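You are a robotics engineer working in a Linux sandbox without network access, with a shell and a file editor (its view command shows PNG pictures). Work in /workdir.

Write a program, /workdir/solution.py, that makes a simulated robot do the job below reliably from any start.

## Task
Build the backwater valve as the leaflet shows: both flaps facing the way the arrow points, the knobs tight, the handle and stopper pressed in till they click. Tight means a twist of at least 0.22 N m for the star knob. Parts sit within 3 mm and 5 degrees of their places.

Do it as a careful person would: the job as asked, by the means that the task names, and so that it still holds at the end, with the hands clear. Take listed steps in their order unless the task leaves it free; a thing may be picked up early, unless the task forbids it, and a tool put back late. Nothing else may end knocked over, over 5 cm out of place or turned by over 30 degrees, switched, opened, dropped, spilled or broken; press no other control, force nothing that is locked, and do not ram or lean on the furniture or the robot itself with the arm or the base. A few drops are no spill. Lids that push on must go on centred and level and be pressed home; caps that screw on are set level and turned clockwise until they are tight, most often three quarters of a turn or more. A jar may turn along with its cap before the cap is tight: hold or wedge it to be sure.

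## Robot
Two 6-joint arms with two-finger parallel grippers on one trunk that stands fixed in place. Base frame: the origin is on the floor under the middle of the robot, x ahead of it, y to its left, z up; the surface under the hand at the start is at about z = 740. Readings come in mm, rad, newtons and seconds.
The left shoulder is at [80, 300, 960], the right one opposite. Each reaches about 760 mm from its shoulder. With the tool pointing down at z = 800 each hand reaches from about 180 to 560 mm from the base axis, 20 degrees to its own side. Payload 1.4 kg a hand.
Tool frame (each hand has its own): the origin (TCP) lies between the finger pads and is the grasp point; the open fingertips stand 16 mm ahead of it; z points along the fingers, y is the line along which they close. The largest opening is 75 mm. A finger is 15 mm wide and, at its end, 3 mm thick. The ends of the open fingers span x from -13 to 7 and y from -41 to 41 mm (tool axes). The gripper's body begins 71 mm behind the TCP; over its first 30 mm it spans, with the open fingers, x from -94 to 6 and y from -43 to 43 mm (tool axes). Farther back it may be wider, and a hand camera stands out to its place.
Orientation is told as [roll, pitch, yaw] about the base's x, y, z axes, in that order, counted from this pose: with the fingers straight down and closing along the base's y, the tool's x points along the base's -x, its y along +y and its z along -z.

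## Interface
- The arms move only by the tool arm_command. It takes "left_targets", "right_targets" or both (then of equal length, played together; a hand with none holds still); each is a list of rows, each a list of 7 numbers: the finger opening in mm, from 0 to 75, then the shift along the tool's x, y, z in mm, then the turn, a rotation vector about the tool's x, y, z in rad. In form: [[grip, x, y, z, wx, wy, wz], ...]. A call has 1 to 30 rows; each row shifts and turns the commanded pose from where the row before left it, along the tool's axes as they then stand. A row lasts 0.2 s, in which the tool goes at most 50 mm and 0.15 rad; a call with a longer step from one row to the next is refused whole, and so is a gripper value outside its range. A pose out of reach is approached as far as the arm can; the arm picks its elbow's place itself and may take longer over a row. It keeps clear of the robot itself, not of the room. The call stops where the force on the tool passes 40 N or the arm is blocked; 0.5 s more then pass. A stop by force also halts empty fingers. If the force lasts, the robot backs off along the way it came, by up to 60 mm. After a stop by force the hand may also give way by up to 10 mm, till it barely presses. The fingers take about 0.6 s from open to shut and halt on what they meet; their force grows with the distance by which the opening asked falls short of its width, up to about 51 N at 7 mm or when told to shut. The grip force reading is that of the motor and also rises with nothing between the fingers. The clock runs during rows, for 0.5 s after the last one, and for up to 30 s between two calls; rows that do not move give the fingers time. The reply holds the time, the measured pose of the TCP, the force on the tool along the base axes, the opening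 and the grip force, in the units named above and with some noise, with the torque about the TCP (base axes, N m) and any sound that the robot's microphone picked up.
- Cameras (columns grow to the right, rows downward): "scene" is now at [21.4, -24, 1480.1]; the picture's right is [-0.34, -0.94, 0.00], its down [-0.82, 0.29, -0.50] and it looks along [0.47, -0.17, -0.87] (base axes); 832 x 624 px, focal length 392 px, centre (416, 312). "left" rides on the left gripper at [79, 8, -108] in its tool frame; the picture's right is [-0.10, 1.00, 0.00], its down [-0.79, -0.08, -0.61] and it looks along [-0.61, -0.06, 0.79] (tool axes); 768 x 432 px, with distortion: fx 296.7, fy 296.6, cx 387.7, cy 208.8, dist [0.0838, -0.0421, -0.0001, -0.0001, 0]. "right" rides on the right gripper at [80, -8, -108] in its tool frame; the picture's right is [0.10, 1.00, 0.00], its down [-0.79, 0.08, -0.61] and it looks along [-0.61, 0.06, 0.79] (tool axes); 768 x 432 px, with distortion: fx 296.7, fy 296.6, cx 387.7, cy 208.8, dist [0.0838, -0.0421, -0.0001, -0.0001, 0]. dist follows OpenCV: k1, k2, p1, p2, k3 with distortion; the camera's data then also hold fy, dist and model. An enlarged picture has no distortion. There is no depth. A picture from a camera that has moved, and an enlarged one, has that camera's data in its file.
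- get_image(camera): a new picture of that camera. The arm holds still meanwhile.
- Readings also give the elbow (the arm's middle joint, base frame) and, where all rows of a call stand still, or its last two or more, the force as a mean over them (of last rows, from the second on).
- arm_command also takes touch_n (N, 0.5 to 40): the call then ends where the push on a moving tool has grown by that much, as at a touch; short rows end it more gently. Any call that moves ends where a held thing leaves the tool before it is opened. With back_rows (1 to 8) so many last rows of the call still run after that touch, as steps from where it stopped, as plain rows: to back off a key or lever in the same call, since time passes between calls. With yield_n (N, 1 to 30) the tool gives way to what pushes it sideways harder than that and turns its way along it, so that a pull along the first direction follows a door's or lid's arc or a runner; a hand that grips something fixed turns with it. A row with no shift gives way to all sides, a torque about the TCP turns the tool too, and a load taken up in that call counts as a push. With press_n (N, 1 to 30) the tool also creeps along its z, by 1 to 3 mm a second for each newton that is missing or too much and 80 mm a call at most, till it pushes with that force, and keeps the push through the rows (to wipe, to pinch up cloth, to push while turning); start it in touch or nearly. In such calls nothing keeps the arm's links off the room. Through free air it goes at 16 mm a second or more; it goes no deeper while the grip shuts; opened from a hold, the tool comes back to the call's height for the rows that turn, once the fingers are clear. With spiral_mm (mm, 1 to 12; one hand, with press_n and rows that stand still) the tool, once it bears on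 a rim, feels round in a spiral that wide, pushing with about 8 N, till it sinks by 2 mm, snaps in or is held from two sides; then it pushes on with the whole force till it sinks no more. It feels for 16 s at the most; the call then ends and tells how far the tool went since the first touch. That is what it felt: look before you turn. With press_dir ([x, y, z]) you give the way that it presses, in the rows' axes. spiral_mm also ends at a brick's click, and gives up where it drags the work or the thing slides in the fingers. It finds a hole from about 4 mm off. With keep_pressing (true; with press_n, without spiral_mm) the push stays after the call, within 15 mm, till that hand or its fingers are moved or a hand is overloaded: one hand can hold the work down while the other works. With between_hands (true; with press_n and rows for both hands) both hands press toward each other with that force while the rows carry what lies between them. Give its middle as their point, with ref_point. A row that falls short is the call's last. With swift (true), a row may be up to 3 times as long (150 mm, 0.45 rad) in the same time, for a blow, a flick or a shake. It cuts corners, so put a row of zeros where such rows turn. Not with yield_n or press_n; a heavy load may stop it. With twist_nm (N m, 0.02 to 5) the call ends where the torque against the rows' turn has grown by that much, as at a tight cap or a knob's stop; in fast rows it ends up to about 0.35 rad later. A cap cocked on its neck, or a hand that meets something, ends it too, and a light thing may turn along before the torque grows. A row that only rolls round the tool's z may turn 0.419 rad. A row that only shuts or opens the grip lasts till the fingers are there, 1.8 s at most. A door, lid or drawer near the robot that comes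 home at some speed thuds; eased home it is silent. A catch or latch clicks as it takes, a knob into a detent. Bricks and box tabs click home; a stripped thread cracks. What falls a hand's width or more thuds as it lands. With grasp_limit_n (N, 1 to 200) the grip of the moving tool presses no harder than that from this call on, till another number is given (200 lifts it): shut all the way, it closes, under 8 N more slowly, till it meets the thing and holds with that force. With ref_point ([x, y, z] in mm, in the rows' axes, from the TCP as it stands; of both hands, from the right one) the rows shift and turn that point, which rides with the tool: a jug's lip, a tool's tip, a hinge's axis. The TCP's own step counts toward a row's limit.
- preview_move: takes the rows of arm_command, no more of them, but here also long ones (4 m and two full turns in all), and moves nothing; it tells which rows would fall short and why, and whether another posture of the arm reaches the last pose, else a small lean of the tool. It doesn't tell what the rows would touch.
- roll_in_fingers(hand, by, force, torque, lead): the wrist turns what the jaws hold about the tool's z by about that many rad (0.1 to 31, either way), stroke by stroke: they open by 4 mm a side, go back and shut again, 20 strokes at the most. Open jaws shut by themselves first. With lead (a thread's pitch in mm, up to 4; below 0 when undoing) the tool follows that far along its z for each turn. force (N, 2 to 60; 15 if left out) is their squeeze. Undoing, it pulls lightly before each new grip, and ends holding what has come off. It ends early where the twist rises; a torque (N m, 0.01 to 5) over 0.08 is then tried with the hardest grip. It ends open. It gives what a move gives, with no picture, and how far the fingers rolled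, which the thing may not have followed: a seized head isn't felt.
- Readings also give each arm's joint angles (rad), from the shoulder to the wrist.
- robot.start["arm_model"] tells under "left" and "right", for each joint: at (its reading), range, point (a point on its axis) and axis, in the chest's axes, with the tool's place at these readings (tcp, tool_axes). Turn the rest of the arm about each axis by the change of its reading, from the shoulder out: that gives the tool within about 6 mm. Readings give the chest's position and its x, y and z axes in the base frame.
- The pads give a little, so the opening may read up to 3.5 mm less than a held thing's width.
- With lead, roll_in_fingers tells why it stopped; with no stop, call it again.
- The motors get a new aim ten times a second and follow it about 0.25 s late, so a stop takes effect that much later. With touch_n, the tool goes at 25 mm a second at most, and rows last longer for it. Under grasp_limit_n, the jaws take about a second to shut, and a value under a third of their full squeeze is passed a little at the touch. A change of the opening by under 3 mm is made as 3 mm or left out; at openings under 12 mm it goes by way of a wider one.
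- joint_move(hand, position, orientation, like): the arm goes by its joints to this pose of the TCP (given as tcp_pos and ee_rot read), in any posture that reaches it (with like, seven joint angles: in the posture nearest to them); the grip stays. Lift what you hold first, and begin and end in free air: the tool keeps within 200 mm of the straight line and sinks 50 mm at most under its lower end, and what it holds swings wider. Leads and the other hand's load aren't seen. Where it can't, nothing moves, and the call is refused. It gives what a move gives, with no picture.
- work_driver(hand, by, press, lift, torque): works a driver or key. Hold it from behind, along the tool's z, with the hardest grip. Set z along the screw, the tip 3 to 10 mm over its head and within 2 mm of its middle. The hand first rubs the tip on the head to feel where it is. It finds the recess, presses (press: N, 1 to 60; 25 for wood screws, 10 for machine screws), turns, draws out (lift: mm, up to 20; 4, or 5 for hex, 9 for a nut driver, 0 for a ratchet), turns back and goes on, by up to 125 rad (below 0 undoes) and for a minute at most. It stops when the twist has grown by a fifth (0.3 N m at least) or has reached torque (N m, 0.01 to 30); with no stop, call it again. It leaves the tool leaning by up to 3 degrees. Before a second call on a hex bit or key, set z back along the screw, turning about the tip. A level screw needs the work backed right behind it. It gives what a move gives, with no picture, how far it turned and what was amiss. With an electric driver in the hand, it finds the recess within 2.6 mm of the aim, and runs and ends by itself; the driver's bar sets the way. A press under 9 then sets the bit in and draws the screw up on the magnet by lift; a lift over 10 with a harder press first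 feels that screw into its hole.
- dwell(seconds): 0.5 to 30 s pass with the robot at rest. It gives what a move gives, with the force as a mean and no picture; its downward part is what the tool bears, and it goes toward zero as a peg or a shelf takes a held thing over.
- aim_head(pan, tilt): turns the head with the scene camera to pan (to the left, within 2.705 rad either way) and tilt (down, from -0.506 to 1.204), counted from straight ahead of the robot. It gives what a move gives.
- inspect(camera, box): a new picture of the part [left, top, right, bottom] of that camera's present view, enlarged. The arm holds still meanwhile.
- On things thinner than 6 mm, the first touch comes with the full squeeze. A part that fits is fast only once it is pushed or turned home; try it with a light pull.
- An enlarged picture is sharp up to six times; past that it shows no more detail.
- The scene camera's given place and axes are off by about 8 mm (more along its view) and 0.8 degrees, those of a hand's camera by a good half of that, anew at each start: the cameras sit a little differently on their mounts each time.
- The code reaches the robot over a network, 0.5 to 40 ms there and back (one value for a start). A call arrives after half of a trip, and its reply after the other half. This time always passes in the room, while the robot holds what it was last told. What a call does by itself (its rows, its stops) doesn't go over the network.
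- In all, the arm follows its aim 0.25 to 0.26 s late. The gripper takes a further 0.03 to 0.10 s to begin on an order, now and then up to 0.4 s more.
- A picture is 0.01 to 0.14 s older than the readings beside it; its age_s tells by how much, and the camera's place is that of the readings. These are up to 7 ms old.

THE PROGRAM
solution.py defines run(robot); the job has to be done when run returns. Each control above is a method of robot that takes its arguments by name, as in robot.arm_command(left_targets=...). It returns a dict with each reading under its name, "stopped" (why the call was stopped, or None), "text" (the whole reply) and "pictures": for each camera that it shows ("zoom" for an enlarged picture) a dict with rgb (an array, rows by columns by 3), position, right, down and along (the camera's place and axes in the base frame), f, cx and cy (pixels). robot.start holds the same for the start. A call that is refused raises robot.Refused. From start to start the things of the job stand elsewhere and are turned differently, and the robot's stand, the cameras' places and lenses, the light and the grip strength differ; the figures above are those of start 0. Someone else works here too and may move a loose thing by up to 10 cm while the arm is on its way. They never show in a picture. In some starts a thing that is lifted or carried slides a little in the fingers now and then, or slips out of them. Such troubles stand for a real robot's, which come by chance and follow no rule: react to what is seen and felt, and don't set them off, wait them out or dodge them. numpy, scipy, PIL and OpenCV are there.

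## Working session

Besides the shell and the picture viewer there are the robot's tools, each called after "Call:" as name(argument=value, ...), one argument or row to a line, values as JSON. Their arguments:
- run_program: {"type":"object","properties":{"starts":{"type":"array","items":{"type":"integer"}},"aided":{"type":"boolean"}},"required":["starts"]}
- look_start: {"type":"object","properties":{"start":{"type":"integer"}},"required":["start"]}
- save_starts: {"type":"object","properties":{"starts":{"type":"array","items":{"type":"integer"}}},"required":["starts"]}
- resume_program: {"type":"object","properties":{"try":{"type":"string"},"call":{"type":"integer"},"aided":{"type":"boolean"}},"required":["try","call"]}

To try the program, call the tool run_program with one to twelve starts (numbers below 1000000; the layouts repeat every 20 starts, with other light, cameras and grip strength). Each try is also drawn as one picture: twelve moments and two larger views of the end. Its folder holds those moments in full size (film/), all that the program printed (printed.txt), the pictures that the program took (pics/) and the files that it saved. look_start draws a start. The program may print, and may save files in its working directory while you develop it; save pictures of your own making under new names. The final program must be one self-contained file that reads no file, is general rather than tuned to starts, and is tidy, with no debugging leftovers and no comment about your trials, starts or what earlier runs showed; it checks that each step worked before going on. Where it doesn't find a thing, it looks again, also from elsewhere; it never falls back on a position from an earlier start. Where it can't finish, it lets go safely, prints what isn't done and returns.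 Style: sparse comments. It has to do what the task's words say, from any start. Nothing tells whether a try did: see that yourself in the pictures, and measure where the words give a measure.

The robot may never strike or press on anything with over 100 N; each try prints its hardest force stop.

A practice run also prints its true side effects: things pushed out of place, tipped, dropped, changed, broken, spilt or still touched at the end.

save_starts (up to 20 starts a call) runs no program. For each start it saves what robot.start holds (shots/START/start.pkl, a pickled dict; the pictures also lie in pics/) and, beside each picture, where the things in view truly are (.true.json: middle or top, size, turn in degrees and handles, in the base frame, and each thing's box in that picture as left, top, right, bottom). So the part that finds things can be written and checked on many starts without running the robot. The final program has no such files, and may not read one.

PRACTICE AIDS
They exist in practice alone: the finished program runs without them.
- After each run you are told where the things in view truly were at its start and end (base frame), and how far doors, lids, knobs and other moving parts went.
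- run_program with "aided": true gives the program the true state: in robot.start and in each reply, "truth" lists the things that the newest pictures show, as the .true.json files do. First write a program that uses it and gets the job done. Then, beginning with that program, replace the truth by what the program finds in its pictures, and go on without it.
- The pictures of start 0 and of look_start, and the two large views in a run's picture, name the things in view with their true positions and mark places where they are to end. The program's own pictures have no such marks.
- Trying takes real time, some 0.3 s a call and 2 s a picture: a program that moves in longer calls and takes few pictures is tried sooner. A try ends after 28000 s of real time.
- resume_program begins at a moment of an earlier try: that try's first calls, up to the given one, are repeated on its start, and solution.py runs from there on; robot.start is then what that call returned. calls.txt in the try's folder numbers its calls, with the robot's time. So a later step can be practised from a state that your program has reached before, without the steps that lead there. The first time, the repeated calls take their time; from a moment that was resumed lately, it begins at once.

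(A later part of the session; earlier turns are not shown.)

```bash
cd /workdir && cat src/plan.py src/parts.py
```

```text
# ---------------------------------------------------------------- grips and how to chain them

Grip = collections.namedtuple("Grip", "T width opening cost")
Kind = collections.namedtuple("Kind", "grips lift middle spare spin", defaults=(10, 0))
EXTRA_LEG = 2.0
ROOM, SCANT_ROOM = 2.0, -1.2  # the shapes are drawn generously, so a thing in a tight spot is still tried for
MEETING_ROOM = ((230, -260, 810), (600, 260, 1150))


def pinch(tip, R, width, cost=0.0, spare=14.0):
    """The grip that has the fingertips at this point of a thing."""
    return Grip(pose(vec(*tip) - 14 * R[:, 2], R), width, min(OPEN, width + spare), cost)


def tip_drop(lean):
    return 2 * math.cos(lean) + 6.5 * abs(math.sin(lean))


def angles(first, last, step):
    return np.radians(np.arange(first, last + 0.1, step))


def gate_grips():
    for yaw, lean in itertools.product((0, math.pi), angles(-90, 90, 7.5)):
        for depth, cost in ((7, 0.0), (1, 0.5))[:1 + (abs(lean) > 1)]:
            tip = rz(yaw) @ vec(depth * math.sin(lean), 0, 118.5 + tip_drop(lean))
            yield pinch(tip, tool_axes(yaw, lean), 44, cost)
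    for yaw, lean in itertools.product((-math.pi / 2, math.pi / 2), angles(-60, 75, 15)):
        yield pinch(rz(yaw) @ vec(10 * math.sin(lean), 0, 111.5 + tip_drop(lean)), tool_axes(yaw, lean), 14)
    for y, z, off, flip in itertools.product((-41, 41), (22, 97), angles(-45, 45, 7.5), (0, math.pi)):
        inward = math.atan2(-math.copysign(1, y), math.copysign(1, z - 60))
        yield pinch((0, y, z), tool_axes(math.pi / 2, inward + off) @ rz(flip), 6, 0.4, 20)


def gasket_grips():
    for lean, flip, side in itertools.product(angles(0, 82.5, 7.5), (0, math.pi), (-1, 1)):
        z, flat, edge_on = tip_drop(lean) - 5.5, lean > 0.8, 0.85 < lean < 1
        for y in (-40, -20, 0, 20, 40):
            yield pinch((96 * side, y, z), tool_axes(math.pi / 2 + flip, lean), 28, (y / 50) ** 2 + flat + edge_on, 12)
        for x in () if flat else (-30, 0, 30):
            yield pinch((x, 77 * side, z), tool_axes(flip, lean), 26, (x / 50) ** 2, 12)


def lid_grips():
    for lean, flip, y in itertools.product(angles(-15, 52.5, 7.5), (0, math.pi), (-20, 0)):
        tip = vec(BAR, 0, 12 + tip_drop(lean)) + rz(flip) @ vec(0, y + 14 * math.sin(lean), 0)
        yield pinch(tip, tool_axes(math.pi / 2 + flip, lean), 14, abs(y) / 30, 20)
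    for lean, yaw in itertools.product(angles(0, 45, 15), angles(0, 345, 15)):
        swivel = 6 * math.cos(yaw) ** 4
        yield pinch((TEST, 0, 10.5 + tip_drop(lean)), tool_axes(yaw, lean), 36, 3.0 + swivel)
        yield pinch((LOCK, 0, 10.5 + tip_drop(lean)), tool_axes(yaw, lean), 23, 3.5 + swivel)


def grips_from_below(depth, width):
    """For a round part that has landed on its head."""
    for lean, yaw in itertools.product(angles(0, 45, 15), angles(0, 330, 30)):
        yield pinch((0, 0, depth - tip_drop(lean)), rx(math.pi) @ tool_axes(yaw, lean), width, 1.5)


def knob_grips():
    for lean, yaw in itertools.product(angles(-15, 52.5, 7.5), angles(0, 354, 6)):
        across = LOBE_AT * np.sin(np.arange(5) * FIFTH - yaw)
        tip = rz(yaw) @ vec(4 * math.sin(lean) - 4 * math.cos(lean), (across.max() + across.min()) / 2, 6 + tip_drop(lean))
        askew = abs(wrap(yaw - math.pi / 2, FIFTH / 2)) > 0.05
        yield pinch(tip, tool_axes(yaw, lean), np.ptp(across) + 2 * LOBE, 0.3 * askew + 0.2 * abs(lean))
    yield from grips_from_below(9.0, 18)


def handle_grips():
    for lean, flip in itertools.product(angles(-180, 172.5, 7.5), (0, math.pi)):
        R = tool_axes(math.pi / 2 + flip, lean)
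        for depth in (7, 3, 0):
            yield pinch(vec(0, 0, 48.5) + R @ vec(1, 0, depth), R, 56, (7 - depth) / 8, 12)
        for z in (15, 9):
            yield pinch(vec(0, 0, z) + R @ vec(1, 0, 5), R, 11, 2.5 - z / 10)
        R = rx(math.pi / 2) @ tool_axes(flip, lean)
        for x in (-21, 21):
            yield pinch(vec(x, 0, 48.5) + R @ vec(1, 0, 4), R, 16.5, 1.2)


def stopper_grips():
    for lean, yaw in itertools.product(angles(-15, 52.5, 7.5), angles(0, 345, 15)):
        yield pinch((0, 0, 18 + tip_drop(lean)), tool_axes(yaw, lean), 26, spare=18)
    yield from grips_from_below(8.0, 24)


@functools.lru_cache(None)
def kind_of(shape):
    """How a shape is handled: its grips, the lift that frees it, its middle, the spare opening, and how it may spin in a grip."""
    kind = {GATE: Kind(gate_grips, 50, 62 * UP), GASKET: Kind(gasket_grips, 25, 0 * UP), LID: Kind(lid_grips, 25, 5 * UP),
            KNOB: Kind(knob_grips, 30, 15 * UP, 17, 0.12), HANDLE: Kind(handle_grips, 35, 40 * UP), STOPPER: Kind(stopper_grips, 35, 16 * UP)}[shape]

    def free(grip):
        openings = (grip.opening, grip.width + 7)[:1 + (shape is HANDLE)]
        return all(shape.clearance(apply(grip.T, hand_shape("left", round(opening)).cloud)) > 1.2 + 2 * k for k, opening in enumerate(openings))

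    return kind._replace(grips=list(filter(free, kind.grips())))


def backed(T, by=BACK_OFF, up=1.0):
    """Tool poses drawn back along the fingers, and up."""
    way = up * UP - T[..., :3, 2]
    return shifted(T, way * by / np.linalg.norm(way, axis=-1, keepdims=True))


def lift_off(arm, thing, T, way, obstacles):
    """The shift that lifts a gripped thing, and the room for it: straight up, or else the way the hand came."""
    for shift in kind_of(thing.shape).lift * np.array([UP, way])[:1 + (way[2] > 0.6 and thing.shape is not GATE)]:
        room = min(arm.room_at(shifted(T, share * shift), obstacles, 50) for share in (0.5, 1))
        if room > 2:
            break
    return shift, room


def strain(margin):
    return np.where(margin > 0.035, 1.5 * np.clip(1 - margin / 0.35, 0, 1) ** 3, np.inf)


class Planner:
    """Finds the holds that take a thing to a goal: one, or more by way of the bench or from hand to hand.

    A hold is a number that stands for an arm and a grip. A goal is a cost and the poses that the thing passes through."""

    def __init__(self, cell, thing, goals):
        self.cell, self.thing, self.goals, self.kind = cell, thing, goals, kind_of(thing.shape)
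        self.holder = next((arm for arm in cell.arms if arm.held is thing), None)
        self.grips = list(self.kind.grips)
        if self.holder:
            self.grips.append(self.holder.hold._replace(T=inv(self.holder.grasp)))
        self.G = np.array([g.T for g in self.grips])
        self.slack = 0.045 * (np.arange(len(self.G)) == len(self.kind.grips))  # a hold that is had already is not given up lightly
        self.obstacles = cell.obstacles(without=[thing])
        self.cost = np.tile([g.cost for g in self.grips], 2)
        self.put = np.array([cost + self.strains(np.array(poses)).max(0) for cost, poses in goals])
        self.places = [thing.T]
        self.rest = self.resting(self.places)
        for arm, grip in thing.missed:
            alike = np.abs(self.G[:, :3, :3] - grip.T[:3, :3]).max((1, 2)) < 0.2
            self.rest[0] += 3 * np.outer([other is arm for other in cell.arms], alike).ravel()
        self.swap, self.checked = None, {}

    def hold(self, h):
        return self.cell.arms[h // len(self.grips)], self.grips[h % len(self.grips)]

    def strains(self, poses, change=lambda T: T, slack=0.0):
        parts = (change(some[:, None] @ self.G) for some in batches(poses, 100))
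        return np.block([[strain(arm.margins(T) + slack + self.slack) for arm in self.cell.arms] for T in parts])

    def resting(self, places):
        poses = np.array(places)
        corners = np.concatenate(hand_shape("left", OPEN).corners)
        lowest = np.array([(poses[:, 2] @ G @ np.c_[corners, np.ones(len(corners))].T).min(1) for G in self.G]).T
        cost = np.maximum.reduce([self.strains(poses), np.minimum(self.strains(poses, backed, 0.02) / 2, 1.0),
                                  self.strains(poses, lambda T: shifted(T, self.kind.lift * UP), 0.03) / 2])
        return np.where(np.tile(lowest, 2) > TABLE + 2, cost, np.inf)

    def add_bench(self):
        self.places += self.cell.free_places(self.thing)
        self.rest = np.r_[self.rest[:1], self.resting(self.places)[1:]]

    def add_air(self):
        rng, n, field = np.random.default_rng(1), len(self.grips), Field(self.obstacles)
        middles = rng.uniform(*MEETING_ROOM, (60000, 3))
        middles = middles[(field(middles) > 70) & (rng.exponential(1.5, len(middles)) > self.cell.hazard(middles) - 1)][:6000]
        self.air = np.array([pose(p - R @ self.kind.middle, R) for p, R in zip(middles, Rotation.random(len(middles), rng).as_matrix())])
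        twist = self.air[:, 2, :3] @ np.cross(self.G[:, :3, 1], self.kind.middle - self.G[:, :3, 3]).T / 60
        self.aloft = np.maximum(self.strains(self.air), self.strains(self.air, lambda T: backed(T, 60, 0))) + np.tile(twist ** 2, 2)
        hand, (k, h) = np.r_[spread_out(hand_shape("left", 40).cloud, 14), [WRIST_IN_TOOL - 100 * UP]], np.nonzero(self.aloft < 20)
        room = np.concatenate([field(carried(self.air[k[some]] @ self.G[h[some] % n], hand)).min(1) for some in batches(np.arange(len(k)), 5000)])
        self.aloft[k, h] += np.where(room > 38, self.cell.hazard(middles)[k] / 6, np.inf)
        self.aloft[field(carried(self.air, spread_out(self.thing.shape.cloud, 12))).min(1) < 38] = np.inf
        like = np.exp(-8 * self.aloft)
        pairs = -np.log(like[:, :n].T @ like[:, n:] + 1e-300) / 8
        self.swap = np.full((2 * n, 2 * n), np.inf)
        self.swap[:n, n:] = np.where(pairs < 20, np.maximum(pairs, 0), np.inf)
        self.swap[n:, :n] = self.swap[:n, n:].T

    # ---- checks, made only for the steps that a chain would use

    def room_to_take(self, h, P, least):
        arm, grip = self.hold(h)
        T = P @ grip.T
        room = arm.room_at(T, self.obstacles, grip.opening)
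        if room > least:
            way, out = arm.way_out(T, self.obstacles + [(self.thing.shape, P)], grip.opening)
            room = min(room, out, lift_off(arm, self.thing, T, way, self.obstacles)[1])
        return room

    def room_to_put(self, h, k):
        arm, grip = self.hold(h)
        tools = [P @ grip.T for P in self.goals[k][1]]
        return min(arm.room_at(T, self.obstacles, grip.width + self.kind.spare - 2) for T in tools + [backed(tools[-1], 40)])

    def room_between(self, a, b):
        (giver, g), (taker, t) = self.hold(a), self.hold(b)
        pairs = [(g.T, g.width, backed(t.T, d, 0), t.opening) for d in (0, 30)]
        pairs += [(backed(g.T, d, 0), g.width + 8, t.T, t.width) for d in (0, 30)]
        room = 60.0
        for A, wide_a, B, wide_b in pairs:
            if room > 4:
                room = min(room, giver.shape(wide_a).clearance(apply(inv(A) @ B, taker.shape(wide_b).cloud), within=15))
        return min(room, *(self.thing.shape.clearance(apply(backed(x.T, d, 0), taker.shape(x.opening).cloud)) + 3
                           for x in (g, t) for d in (15, 35))) if room > 4 else room

    def meeting(self, a, b):
        (giver, g), (taker, t) = self.hold(a), self.hold(b)
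        cost = self.aloft[:, a] + self.aloft[:, b]
        for k in np.argsort(cost)[:12]:
            P = self.air[k]
            load = apply(inv(g.T), self.thing.shape.cloud)
            if np.isfinite(cost[k]) and giver.room_at(P @ g.T, self.obstacles, g.opening, load) > 30:
                links = giver.bodies(giver.joints_for(P @ g.T)[0])[1:]
                if min(taker.room_at(backed(P @ t.T, d, 0), self.obstacles + links, t.opening) for d in (0, 60)) > 20:
                    return P

    def passes(self, step):
        """Checks a step; one that fails is struck out, and one with little room costs more."""
        if step not in self.checked:
            what, h, k = step
            table, at = {"place": (self.rest, (k, h)), "put": (self.put, (k, h)), "pass": (self.swap, (h, k))}[what]
            least = SCANT_ROOM if (what, k) == ("place", 0) else ROOM
            room = (self.room_to_take(h, self.places[k], least) if what == "place" else
                    self.room_to_put(h, k) if what == "put" else self.room_between(h, k) - 2)
            self.checked[step] = self.meeting(h, k) if what == "pass" and room > least else room
            extra = np.inf if room <= least or self.checked[step] is None else np.interp(room, (SCANT_ROOM, 1, ROOM, 5), (16, 4, 0.3, 0))
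            table[at] += extra
            return extra == 0
        return True

    # ---- search

    def first_cost(self):
        """What the best hold on the thing costs where it is."""
        while True:
            h = int(np.argmin(self.rest[0] + self.cost))
            if np.isinf(self.rest[0, h]) or self.passes(("place", h, 0)):
                return self.rest[0, h] + self.cost[h]

    def chain(self):
        direct = self.put.min(0)
        value, by_bench, by_air = self.cost + direct, np.full(len(direct), np.inf), np.full(len(direct), np.inf)
        for _ in range(3 if len(self.places) > 1 or self.swap is not None else 0):
            if len(self.places) > 1:
                onward = (self.rest[1:] + value).min(1)
                by_bench = (self.rest[1:] + onward[:, None]).min(0) + EXTRA_LEG
            if self.swap is not None:
                by_air = (self.swap + value).min(1) + 1.5 * EXTRA_LEG
            value = self.cost + np.minimum.reduce([direct, by_bench, by_air])
        if self.holder:
            h = (self.cell.arms.index(self.holder) + 1) * len(self.grips) - 1
            total, steps = value[h], []
        else:
            h = int(np.argmin(self.rest[0] + value))
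            total, steps = self.rest[0, h] + value[h], [("place", h, 0)]
        while np.isfinite(total) and len(steps) < 12:
            way = np.argmin([direct[h], by_bench[h], by_air[h]])
            if way == 0:
                return total, steps + [("put", h, int(np.argmin(self.put[:, h])))]
            if way == 1:
                k = 1 + int(np.argmin(self.rest[1:, h] + onward))
                after = int(np.argmin(self.rest[k] + value))
                steps += [("place", h, k), ("place", after, k)]
            else:
                after = int(np.argmin(self.swap[h] + value))
                steps.append(("pass", h, after))
            h = after
        return np.inf, None

    def best(self):
        for _ in range(2500):
            total, steps = self.chain()
            if steps is None or all([self.passes(step) for step in steps]):
                return total, steps
        return np.inf, None

    def solve(self, direct=False):
        """Steps: ("take", arm, grip), ("lay", pose), ("pass", pose, arm, grip) and at last ("put", goal's poses)."""
        total, steps = self.best()
        for widen, bound in ((self.add_bench, 1.5 * EXTRA_LEG), (self.add_air, 4 * EXTRA_LEG)):
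            if total > bound and not direct:
                widen()
                total, steps = self.best()
        if steps is None:
            raise Trouble(f"no way found to bring the {self.thing.name} to its place")
        self.total, holding, plan = total, bool(self.holder), []
        for step in steps:
            what, h, k = step
            if what == "place":
                plan.append(("lay", self.places[k]) if holding else ("take", *self.hold(h)))
                holding = not holding
            else:
                plan.append(("put", self.goals[k][1]) if what == "put" else ("pass", self.checked[step], *self.hold(k)))
        return plan


# ---------------------------------------------------------------- the parts

TABLE, FLANGE = 740.0, 890.0
STUDS = [(-97.0, 77.0), (97.0, 77.0), (-97.0, -77.0), (97.0, -77.0)]
STUD_TOP, FLOOR, SLOTS = 20.0, -132.0, (-45.0, 25.0)
TEST, LOCK, BOSS_TOP, BAR = -64.0, 58.0, 20.0, -3.0
FIFTH, LOBE_AT, LOBE = 2 * math.pi / 5, 14.15, 5.5
ALONG_X = pose(R=ry(math.pi / 2))


def frame_boxes(shape, inner, outer, z0, z1):
    (a, b), (c, d) = inner, outer
    for box in ((-c, c, b, d), (-c, c, -d, -b), (-c, -a, -d, d), (a, c, -d, d)):
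        shape.box(*box, z0, z1, False)
    return shape


def flow_marks():
    """What tells the body's ends apart: the arrow on each side and the slots."""
    s = Shape()
    arrow = ((-40, -92), (-40, -105), (12, -105), (12, -115), (43, -98.5), (12, -82), (12, -92))
    for side in (-1, 1):
        s.path([(x, side * 68.2, z) for x, z in arrow], closed=True)
        for slot, x in itertools.product(SLOTS, (-8.2, -3.3, 3.3, 8.2)):
            s.path([(slot + x, side * 55, FLOOR), (slot + x, side * 55, -20)])
    return frame_boxes(frame_boxes(s, (80, 63), (112, 92), -7.5, 0), (80, 63), (85, 68), -140, -1)


def body_shape():
    """Origin in the middle of the flange's top, x along the flow."""
    s = frame_boxes(frame_boxes(Shape(), (80, 63), (112, 92), -7.5, 0), (80, 63), (85, 68), -140, -1)
    rim = rectangle(-111.85, 111.85, -91.85, 91.85)
    s.loop(rim, 0).loop(rim, -7.4).loop(rectangle(-80, 80, -63, 63), 0)
    s.box(-149, 149, -79, 79, -150, -140, False).loop(rectangle(-149, 149, -79, 79), -149.5)
    for x, y in STUDS:
        s.drum(x, y, 3.9, 0, 18.5, rings=()).ring(x, y, 3, 19.6)
    for x, y in rectangle(-85.2, 85.2, -68, 68):
        s.path([(x, y, -140), (x, y, -8)])
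    return s.drum(76, 0, 55, 85, 165, ALONG_X, (1,)).drum(76, 0, 64, -165, -85, ALONG_X, (), False)


def lid_shape():
    s = Shape().box(-111.8, 111.8, -91.8, 91.8, 0.3, 8).box(BAR - 6.6, BAR + 6.6, -43.8, 43.8, 8, 35)
    for x, y in STUDS:
        s.ring(x, y, 4.75, 8)
    s.drum(TEST, 0, 17.7, 8, BOSS_TOP - 0.4).ring(TEST, 0, 12.1, BOSS_TOP - 0.4)
    return s.drum(LOCK, 0, 11.6, 8, BOSS_TOP - 0.4).ring(LOCK, 0, 5.7, BOSS_TOP - 0.4)


def lid_marks():
    """What tells the lid's ends apart."""
    s = lid_shape()
    s.lines = [(a, b) for a, b in s.lines if a[2] > 19 and b[2] > 19 and a[2] < 21]
    return s


def gasket_shape():
    s = frame_boxes(Shape(), (82, 64), (110, 90), 0, 3)
    for z in (0, 3):
        s.loop(rectangle(-110, 110, -90, 90), z).loop(rectangle(-82, 82, -64, 64), z)
    for x, y in STUDS:
        s.ring(x, y, 4.55, 3)
    return s


def gate_shape():
    """Origin in the middle of the lower edge, x to the flap's side."""
    plate = [(0, -59.2), (0, 59.2), (-3, 62.2), (-116.7, 62.2), (-116.7, -62.2), (-3, -62.2)]
    s = Shape().loop(plate, -3, ALONG_X).loop(plate, 3, ALONG_X).solid(plate, -3, 3, ALONG_X).ring(-56, 0, 44, -3, ALONG_X)
    s.box(-6.3, 6.3, -21.7, 21.7, 111.4, 130.3).box(3, 11.5, -15.8, 15.8, 99.6, 108.9, False)
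    s.loop(rectangle(-108.9, -99.6, -15.8, 15.8), 11.5, ALONG_X)
    return s.drum(-58, 0, 48.5, 3, 6.6, ALONG_X, (1,), False).drum(-58, 0, 19.8, 6.6, 9.6, ALONG_X, (1,), False)


def gate_marks():
    """What tells a gate's faces apart."""
    s = gate_shape()
    s.lines = [(a, b) for a, b in s.lines if max(abs(a[1]), abs(b[1])) < 55 and max(a[2], b[2]) < 110]
    return s


def knob_shape():
    """A lobe lies along x."""
    a = np.arange(60) * math.pi / 30
    star = (16.8 + 2.45 * np.cos(5 * a))[:, None] * np.c_[np.cos(a), np.sin(a)]
    s = Shape().loop(star * 1.005, 25.1).loop(star * 0.99, 12.35).drum(0, 0, 8.85, 0, 12.35, rings=(0,))
    for k in range(5):
        s.solid(np.r_[[(0, 0)], star[np.arange(-6, 7, 2) + 12 * k] * 0.98], 12.5, 24.9)
        s.drum(LOBE_AT, 0, LOBE, 13.4, 24.1, pose(R=rz(k * FIFTH)), ())
    return s


def handle_shape():
    """Origin at the end of the shaft, the bar along x."""
    s = Shape().drum(0, 0, 4, 0, 1.5, rings=(), sides=False).drum(0, 0, 5.5, 1.5, 31, rings=(0,)).drum(0, 0, 11, 31, 39, rings=(0,))
    return s.rounded((-27.6, -8, 39), (27.6, 8, 57.6), 3.6)


def stopper_shape():
    s = Shape().drum(0, 0, 11.9, 0, 11.5, rings=(0,)).drum(0, 0, 17.5, 11.5, 14.1)
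    return s.drum(0, 0, 12.9, 14.1, 30.5, rings=(1,)).ring(0, 0, 11.4, 32)


def rack_shape():
    s = Shape().box(-60, 60, -70, 70, 0, 10)
    for x, dx, y in itertools.product((-35, 35), (-9, 9), (-61.5, 61.5)):
        s.box(x + dx - 5, x + dx + 5, y - 8.5, y + 8.5, 10, 45, False)
    return s


def leaflet_shape():
    board = [(-210, -96, 0), (210, -96, 0), (210, 38, 265), (-210, 38, 265)]
    return Shape().path(board, closed=True).hull(board + [(-210, 97, 0), (210, 97, 0)])


BODY, LID, GASKET, GATE, KNOB = body_shape(), lid_shape(), gasket_shape(), gate_shape(), knob_shape()
HANDLE, STOPPER, RACK, LEAFLET = handle_shape(), stopper_shape(), rack_shape(), leaflet_shape()
BLOCK = Shape().box(-35, 35, -35, 35, 0, 34).ring(0, 0, 7, 34)
REST = Shape().box(-65, -55, -88, 88, 0, 16, False).box(55, 65, -88, 88, 0, 16, False).box(-55, 55, -10, 10, 0, 16, False)

# A rest is a way of lying on the bench, with the turn after which it looks the same; marks tell like ends apart.
Sort = collections.namedtuple("Sort", "shape colour area support rests marks level", defaults=[None, TABLE])


def rest(shape, period, R=np.eye(3), level=TABLE):
    middle, lowest = R @ sum(shape.bounds) / 2, (np.concatenate(shape.corners) @ R[2]).min()
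    return pose((-middle[0], -middle[1], level - lowest), R), rad(period)


def tipped(shape, *tilts):
    return [rest(shape, 360, ry(-rad(tilt))) for tilt in tilts]


GATE_SORT = Sort(GATE, "other", 14000, 0.5, [rest(GATE, 360, ry(rad(2)), TABLE + 10)] + tipped(GATE, 88, -93), gate_marks())
KNOB_SORT = Sort(KNOB, "dark", 1100, 0.58, [rest(KNOB, 72), rest(KNOB, 72, rx(math.pi))] + tipped(KNOB, 59, 90))
BODY_SORT = Sort(BODY, "orange", 60000, 0.55, [(pose((0, 0, FLANGE)), 2 * math.pi)], flow_marks())
GATES, KNOBS = ["steel gate", "black gate"], [f"knob {k + 1}" for k in range(4)]
SORTS = {
    "leaflet": Sort(LEAFLET, "white", 90000, 0.45, [rest(LEAFLET, 140)]),
    "lid": Sort(LID, "orange", 36000, 0.55, [rest(LID, 360)], lid_marks()),
    "gasket": Sort(GASKET, "dark", 17000, 0.55, [rest(GASKET, 180, level=TABLE + 16), rest(GASKET, 180)]),
    **dict.fromkeys(GATES, GATE_SORT),
    **dict.fromkeys(KNOBS, KNOB_SORT),
    "handle": Sort(HANDLE, "red", 1200, 0.52, [rest(HANDLE, 360, rx(rad(98))), rest(HANDLE, 180), rest(HANDLE, 180, rx(math.pi))]),
    "stopper": Sort(STOPPER, "yellow", 1000, 0.55, [rest(STOPPER, 0), rest(STOPPER, 0, rx(math.pi))] + tipped(STOPPER, 64, 106)),
    "block": Sort(BLOCK, "other", 500, 0.62, [rest(BLOCK, 90)]),
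}
```

```bash
cd /workdir && cat src/act.py
```

```text
# ---------------------------------------------------------------- handling things

ARM_SLOP, GRASP_SLOP = stiffness((2, 2, 2, 0.006, 0.006, 0.006)), vec(2.5, 0.6, 2.5, 0.012, 0.06, 0.012)
ALONG_PADS = vec(1, 0, 1, 0, 1, 0)
HEAD_SURE = stiffness((0.3, 0.3, 0.3, 0.001, 0.001, 0.001))
RUB = 2.5  # N
IN_HAND = (5, 5, 5, 0.02, 0.02, 0.02)


def in_series(*infos):
    """The information that is left when the errors of several measurements add up."""
    return np.linalg.inv(sum(np.linalg.inv(info + stiffness((100, 100, 100, 1, 1, 1))) for info in infos))


def sideways_doubt(info, points, centre):
    """How far (mm, one sigma) these points may be off sideways."""
    J = np.array([np.r_[axis, np.cross(p - centre, axis)] for p in points for axis in np.eye(3)[:2]])
    return math.sqrt(((J @ np.linalg.inv(info)) * J).sum(1).max())


def grasp_slop(arm, scale=1.0):
    spread, axis = np.linalg.inv(stiffness(GRASP_SLOP * (1 + (scale - 1) * ALONG_PADS), arm.place()[:3, :3])), arm.held.T[:3, 2]
    spread[3:, 3:] += kind_of(arm.held.shape).spin ** 2 * np.outer(axis, axis)
    return np.linalg.inv(spread)


def between_pads(arm, grasp):
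    """The nearest grasp that lies flat between the pads."""
    ideal = inv(arm.hold.T)
    return twisted(ideal, twist_between(ideal, grasp, TIPS) * ALONG_PADS, TIPS)


def edge_on(thing, view):
    return thing.shape is GATE and abs(unit(thing.middle() - view.T[:3, 3]) @ thing.T[:3, 0]) < 0.25


class Hands(Bench):
    def __init__(self, robot):
        super().__init__(robot)
        self.valve, self.built = BODY, ["body"]

    def holder(self, thing):
        return next((arm for arm in self.arms if arm.held is thing), None)

    # ---- measuring

    def spot(self, arm, thing, loose):
        """Fits a thing that this hand does not hold in its view; returns its pose if it is there."""
        view = arm.look(thing.corners(), 14).without(thing.name)
        fit = find_edges(thing.shape, thing.T, [view], loose)
        if fit.support > 0.4 and coloured(SORTS[thing.name], fit.T, view, 0.3):
            return fit.T

    def pinpoint(self, arm, thing):
        """Corrects the pose of a loose thing from close by; one that is gone is looked for round there."""
        T = self.spot(arm, thing, thing.play)
        if T is None:
            del self.things[thing.name]
            self.scan(arm)
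            raise Trouble(f"the {thing.name} is not where it should be")
        thing.T = T

    def regard(self, arm, view=None):
        """Finds how the held thing sits in the fingers; returns how sure that is."""
        thing, tool = arm.held, arm.place()
        if edge_on(thing, arm.sight()):
            return grasp_slop(arm)
        view = (view or arm.look(thing.corners(), 15)).without(thing.name)
        fits = [find_edges(thing.shape, tool @ arm.taken, [view], grasp_slop(arm, scale), apply(tool, TIPS)) for scale in (1, 3)]
        slid = fits[1].support > max(fits[0].support + 0.08, 0.5) and fits[1].count > max(60, 0.9 * fits[0].count * (fits[0].support > 0.5))
        fit = fits[slid]
        seen, arm.askew = fit.support > 0.4 and fit.count > 30, fit.support < 0.4 and fit.count > 60
        if arm.askew:
            raise Trouble(f"the {thing.name} does not sit right in the fingers")
        if seen:
            thing.T, arm.grasp = fit.T, inv(tool) @ fit.T
            arm.taken = between_pads(arm, arm.grasp) if slid else arm.taken
        return fit.info * seen + grasp_slop(arm)

    def set_by_valve(self, arm, view, centre):
        """Corrects an arm, and its view, by how the valve shows; returns how sure that is."""
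        prior = ARM_SLOP if arm.sure is None else arm.sure
        fit = find_edges(self.valve, self.body.T, [view.without(*self.built)], prior, centre)
        if fit.support < 0.45:
            return prior
        change = self.body.T @ inv(fit.T)
        view.T, arm.local = change @ view.T, change @ arm.local
        return fit.info + ARM_SLOP

    def gauge(self, arm, lead, watcher):
        """Finds where the held thing truly is against the valve; lead is its points that matter."""
        thing, centre = arm.held, apply(arm.place(), TIPS)
        points = apply(thing.T, lead)
        focus = np.r_[thing.corners(), points - 20 * UP]
        view = arm.look(focus, 45)
        in_hand, at_valve = self.regard(arm, view), self.set_by_valve(arm, view, centre)
        found = T = arm.place() @ arm.grasp
        info, unseen = in_series(in_hand, at_valve), edge_on(thing, arm.sight())
        for camera in filter(None, (watcher, self.head)):
            gain = in_series(camera.sight().without(thing.name).information(thing.shape, T, centre), HEAD_SURE)
            gain = gain * (not edge_on(thing, camera.sight()))
            if camera is watcher or sideways_doubt(info + gain, points, centre) < sideways_doubt(info, points, centre) - 0.06:
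                view, sure = camera.look(focus, 50), HEAD_SURE
                if camera is watcher:
                    sure = watcher.sure = self.set_by_valve(watcher, view, centre)
                view = view.without(thing.name)
                fit = find_edges(thing.shape, found, [view], in_series(info, sure) / 2, centre, spacing=4)
                if camera is watcher and unseen:
                    slid = find_edges(thing.shape, found, [view], in_series(info, sure, grasp_slop(arm, 3)), centre, spacing=4)
                    fit = slid if slid.support > fit.support + 0.08 else fit
                    if fit.support < 0.42:
                        self.check_swing(arm, watcher)
                if fit.support > 0.4:
                    found, info = fit.T, info + in_series(fit.info, sure)
        slid_by = np.linalg.solve(in_hand, in_series(in_hand, at_valve) @ twist_between(T, found, centre))
        arm.grasp = inv(arm.place()) @ twisted(T, slid_by, centre)
        arm.taken = between_pads(arm, arm.grasp)
        arm.grasp = arm.taken if unseen else arm.grasp
        thing.T, arm.local = found, found @ inv(arm.place() @ arm.grasp) @ arm.local

    def check_swing(self, arm, watcher):
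        """Looks whether the held thing has swung round between the pads."""
        thing, tool, centre = arm.held, arm.place(), apply(arm.place(), TIPS)
        view = watcher.look(centre, 190).without(thing.name)
        starts = [turned(tool @ arm.grasp, rot(a * tool[:3, 1]), centre) for a in angles(-75, 75, 15)]
        fits = [find_edges(thing.shape, T, [view], in_series(grasp_slop(arm, 2), ARM_SLOP), centre, spacing=4) for T in starts]
        fit = max(fits, key=lambda fit: fit.support * (fit.count > 60))
        if fit.support > 0.5 and gap(fit.T, thing.T)[1] > 0.15:
            arm.grasp = arm.taken = between_pads(arm, inv(tool) @ fit.T)
            raise Trouble(f"the {thing.name} has swung in the fingers")

    def post_watcher(self, arm, poses, lead):
        """Sends the free hand to where its camera best adds to this one's view of the held thing."""
        watcher, thing, centre = self.other(arm), arm.held, apply(arm.place(), TIPS)

        def information(view, known=0):
            return in_series(view.without(thing.name).information(thing.shape, thing.T, centre) * (not edge_on(thing, view)) + known,
                             view.without(*self.built).information(self.valve, self.body.T, centre) + ARM_SLOP)

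        def doubt(q):
            return sideways_doubt(known + information(watcher.sight(watcher.place(q) @ watcher.mount)), thing.corners(), centre)

        known = information(arm.sight(), grasp_slop(arm))
        obstacles = self.obstacles(watcher) + [b for P in poses for b in arm.bodies(arm.joints_for(P @ inv(arm.grasp))[0], OPEN)]
        for q in sorted(self.near_views(watcher, apply(poses[1], lead).mean(0), 180, 0.1, obstacles, 45, 40), key=doubt)[:3]:
            with contextlib.suppress(Trouble):
                watcher.travel(q, 40)
                return watcher

    # ---- taking and laying

    def reach_to(self, arm, T, speed):
        start = arm.place()
        if arm.glide(T, speed, touch_n=14) or arm.settle(T, 1.2) > 6:
            arm.aim = arm.read
            arm.glide(start)
            raise Trouble(f"the {arm.name} hand met something")

    def clasp(self, arm, thing, grip):
        arm.fingers(0)
        if not -4.5 < arm.opening - grip.width < 3:
            arm.fingers(grip.opening)
            raise Trouble(f"the {thing.name} was not gripped")
        arm.held, arm.hold, arm.askew, thing.view = thing, grip._replace(width=arm.opening + 0.5), False, None
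        arm.grasp = arm.taken = between_pads(arm, inv(arm.place()) @ thing.T)

    def unhand(self, arm, spare=None):
        thing, arm.held = arm.held, None
        arm.fingers(arm.hold.width + (spare or kind_of(thing.shape).spare))

    def draw_back(self, arm):
        arm.aim = arm.read
        arm.glide(shifted(arm.place(), 50 * arm.way_out(arm.place(), self.obstacles())[0]))

    def grab(self, thing, arm, grip):
        """Closes the hand on a thing where it is; tells whether it was still near enough to the plan for that."""
        planned = thing.T
        thing.missed.append((arm, grip))
        self.other(arm).retire()
        arm.fingers(grip.opening)
        way, _ = arm.way_out(planned @ grip.T, self.obstacles(), grip.opening)
        arm.travel(shifted(planned @ grip.T, BACK_OFF * way))
        for by in (25, 0):
            self.pinpoint(arm, thing)
            T = thing.T
            moved = gap(planned @ grip.T, T @ grip.T)[0] > 12
            if moved or arm.joints_for(T @ grip.T)[1] < 0:
                thing.missed *= not moved
                return False
            self.reach_to(arm, shifted(T @ grip.T, by * way), 60 if by else 25)
        self.clasp(arm, thing, grip)
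        thing.missed.clear()
        return True

    def take(self, thing, arm, grip):
        if self.grab(thing, arm, grip):
            thing.home = thing.T if thing.home is None else thing.home
            way, _ = arm.way_out(arm.place(), self.obstacles())
            T = shifted(arm.place(), lift_off(arm, thing, arm.place(), way, self.obstacles())[0])
            if arm.glide(T, 50):
                raise Trouble(f"the {thing.name} does not come free")
            arm.settle(T, 4, tries=2)
            self.regard(arm)

    def lay(self, arm, P):
        thing = arm.held
        arm.travel(shifted(P, kind_of(thing.shape).lift * UP) @ inv(arm.grasp))
        self.regard(arm)
        arm.glide(shifted(P, 8 * UP) @ inv(arm.grasp), 40, touch_n=14)
        arm.glide(shifted(P, -3 * UP) @ inv(arm.grasp), 12, touch_n=6)
        self.unhand(arm)
        thing.T, thing.play = P, ON_BENCH
        self.draw_back(arm)
        self.pinpoint(arm, thing)

    def set_down(self, arm):
        """Lets go of the held thing on any free spot of the bench, where it has to be found anew."""
        (bench, half), obstacles, load = self.top, self.obstacles(arm), apply(arm.grasp, arm.held.shape.cloud)
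        for u in self.rng.uniform(-1, 1, (3000, 4)):
            T = pose(apply(bench, (*(u[:2] * half), 0)), tool_axes(math.pi * u[2], 0.6 + 0.6 * u[3]))
            T = shifted(T, (TABLE + 30 - apply(T, load)[:, 2].min()) * UP)
            if self.margin(apply(T, load)).min() > 120 and arm.room_at(T, obstacles, None, load) > 29:
                arm.travel(T)
                arm.glide(shifted(T, -34 * UP), 15, touch_n=6)
                name = arm.held.name
                self.unhand(arm, 25)
                self.draw_back(arm)
                del self.things[name]
                return

    def hand_over(self, giver, P, taker, grip):
        thing = giver.held
        taker.retire()
        giver.travel(P @ inv(giver.grasp))
        self.regard(giver)
        taker.fingers(grip.opening)
        taker.travel(backed(thing.T @ grip.T, 60, 0))
        try:
            for by in (25, 0):
                T = self.spot(taker, thing, IN_HAND)
                if T is None:
                    raise Trouble(f"the {taker.name} hand's camera does not make out the {thing.name}")
                taker.local = thing.T @ inv(T) @ taker.local
                self.reach_to(taker, backed(thing.T @ grip.T, by, 0), 60 if by else 25)
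            self.clasp(taker, thing, grip)
        except Trouble:
            taker.glide(backed(taker.place(), 45, 0), 50)
            raise
        self.unhand(giver, 20)
        giver.glide(backed(giver.place(), 60, 0))
        giver.retire()
        self.regard(taker)

    def bring(self, thing, goals):
        """Gets the thing into a hold from which it can reach a goal; returns the arm and that goal's poses."""
        for _ in range(10):
            (what, *step), arm = Planner(self, thing, goals).solve()[0], self.holder(thing)
            if what == "put":
                return arm, step[0]
            if what == "take":
                self.take(thing, *step)
            elif what == "lay":
                self.lay(arm, *step)
            else:
                self.hand_over(arm, *step)
        raise Trouble(f"no good hold on the {thing.name}")

    # ---- putting in

    def line_up(self, arm, P, lead, watcher):
        for _ in range(3):
            arm.glide(P @ inv(arm.grasp), 40)
            arm.settle(P @ inv(arm.grasp), 1.0, apply(arm.grasp, lead), 3)
            before = apply(arm.held.T, lead)
            self.gauge(arm, lead, watcher)
            if np.abs(apply(arm.held.T, lead) - before)[:, :2].max() < 0.7:
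                break
        arm.settle(P @ inv(arm.grasp), 0.6, apply(arm.grasp, lead), 8)

    def work_in(self, arm, P, force):
        """Bears on the held thing where it has come to rest, and rubs it round in a spiral so that it can slip in."""
        P = shifted(P, (arm.held.T - P)[2, 3] * UP)
        ways = [rz(k * math.pi / 4)[:, 0] * share for k, share in enumerate(np.r_[0, np.linspace(0, 1, 17), [1] * 6, 0.5, 0])]
        aims = [arm.aim_for(shifted(P, way) @ inv(arm.grasp), force * (0.9 * way - UP), P[:3, 3]) for way in ways]
        arm.send(aims + aims[-1:])

    def lower(self, arm, end, short):
        """Takes the held thing down to the end in growing steps, working it past what it catches on."""
        step, stuck, worked = 6.0, 0, 0
        for _ in range(25):
            high = (arm.held.T - end)[2, 3]
            to = max(high - step, 0)
            arm.glide(shifted(end, to * UP) @ inv(arm.grasp), 20, touch_n=14)
            step, high = 1.6 * step, (arm.held.T - end)[2, 3]
            if high - to > 3.2 and high > short:
                if stuck == 3 or worked == 4:
                    break
                self.work_in(arm, end, RUB * (1 + stuck))
                step, stuck, worked = 6.0, (stuck + 1) * (high - (arm.held.T - end)[2, 3] < 2.5 + stuck), worked + 1
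            elif to == 0 or high - to > 3.2:
                return True
        return False

    def put(self, thing, goals, lead, short):
        """Lowers the thing from a goal's first pose by way of the second to within short of the third, and holds on."""
        arm, poses = self.bring(thing, goals)
        self.other(arm).retire()
        arm.travel(poses[0] @ inv(arm.grasp))
        watcher = self.post_watcher(arm, poses, lead)
        self.gauge(arm, lead, watcher)
        for _ in range(4):
            self.line_up(arm, poses[1], lead, watcher)
            if self.lower(arm, poses[2], short):
                self.gauge(arm, lead, watcher)
                off = apply(thing.T, lead) - apply(poses[2], lead)
                if np.linalg.norm(off[:, :2].mean(0)) < 5.5 and off[:, 2].max() < short + 2:
                    return arm, poses
            arm.glide(shifted(poses[1], 3 * UP) @ inv(arm.grasp), 30, touch_n=20)
        raise Trouble(f"the {thing.name} does not go in")

    def leave(self, arm):
        """Takes an open hand off the work, and both arms out of the way."""
        self.draw_back(arm)
        self.other(arm).retire()
        arm.retire()

    def clear_off(self, arm):
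        """After a mishap: frees the hand from whatever it is close to, leaving what sticks fast, and parks the arm."""
        arm.aim = arm.read
        if not arm.held and arm.grip == 0:
            arm.fingers(arm.opening + 14)
        for _ in range(5):
            load = apply(arm.grasp, arm.held.shape.cloud) if arm.held else None
            if arm.room(arm.q, self.obstacles(arm), None, load) > 20:
                break
            start = arm.place()
            arm.glide(shifted(start, 25 * UP) if arm.held else backed(start, 25, 0.5), 40)
            if arm.held and (arm.place() - start)[2, 3] < 12 and arm.force[2] < -8:
                arm.glide(start, 40)
                self.unhand(arm)
        if arm.held and arm.askew:
            self.set_down(arm)
        arm.retire()
```

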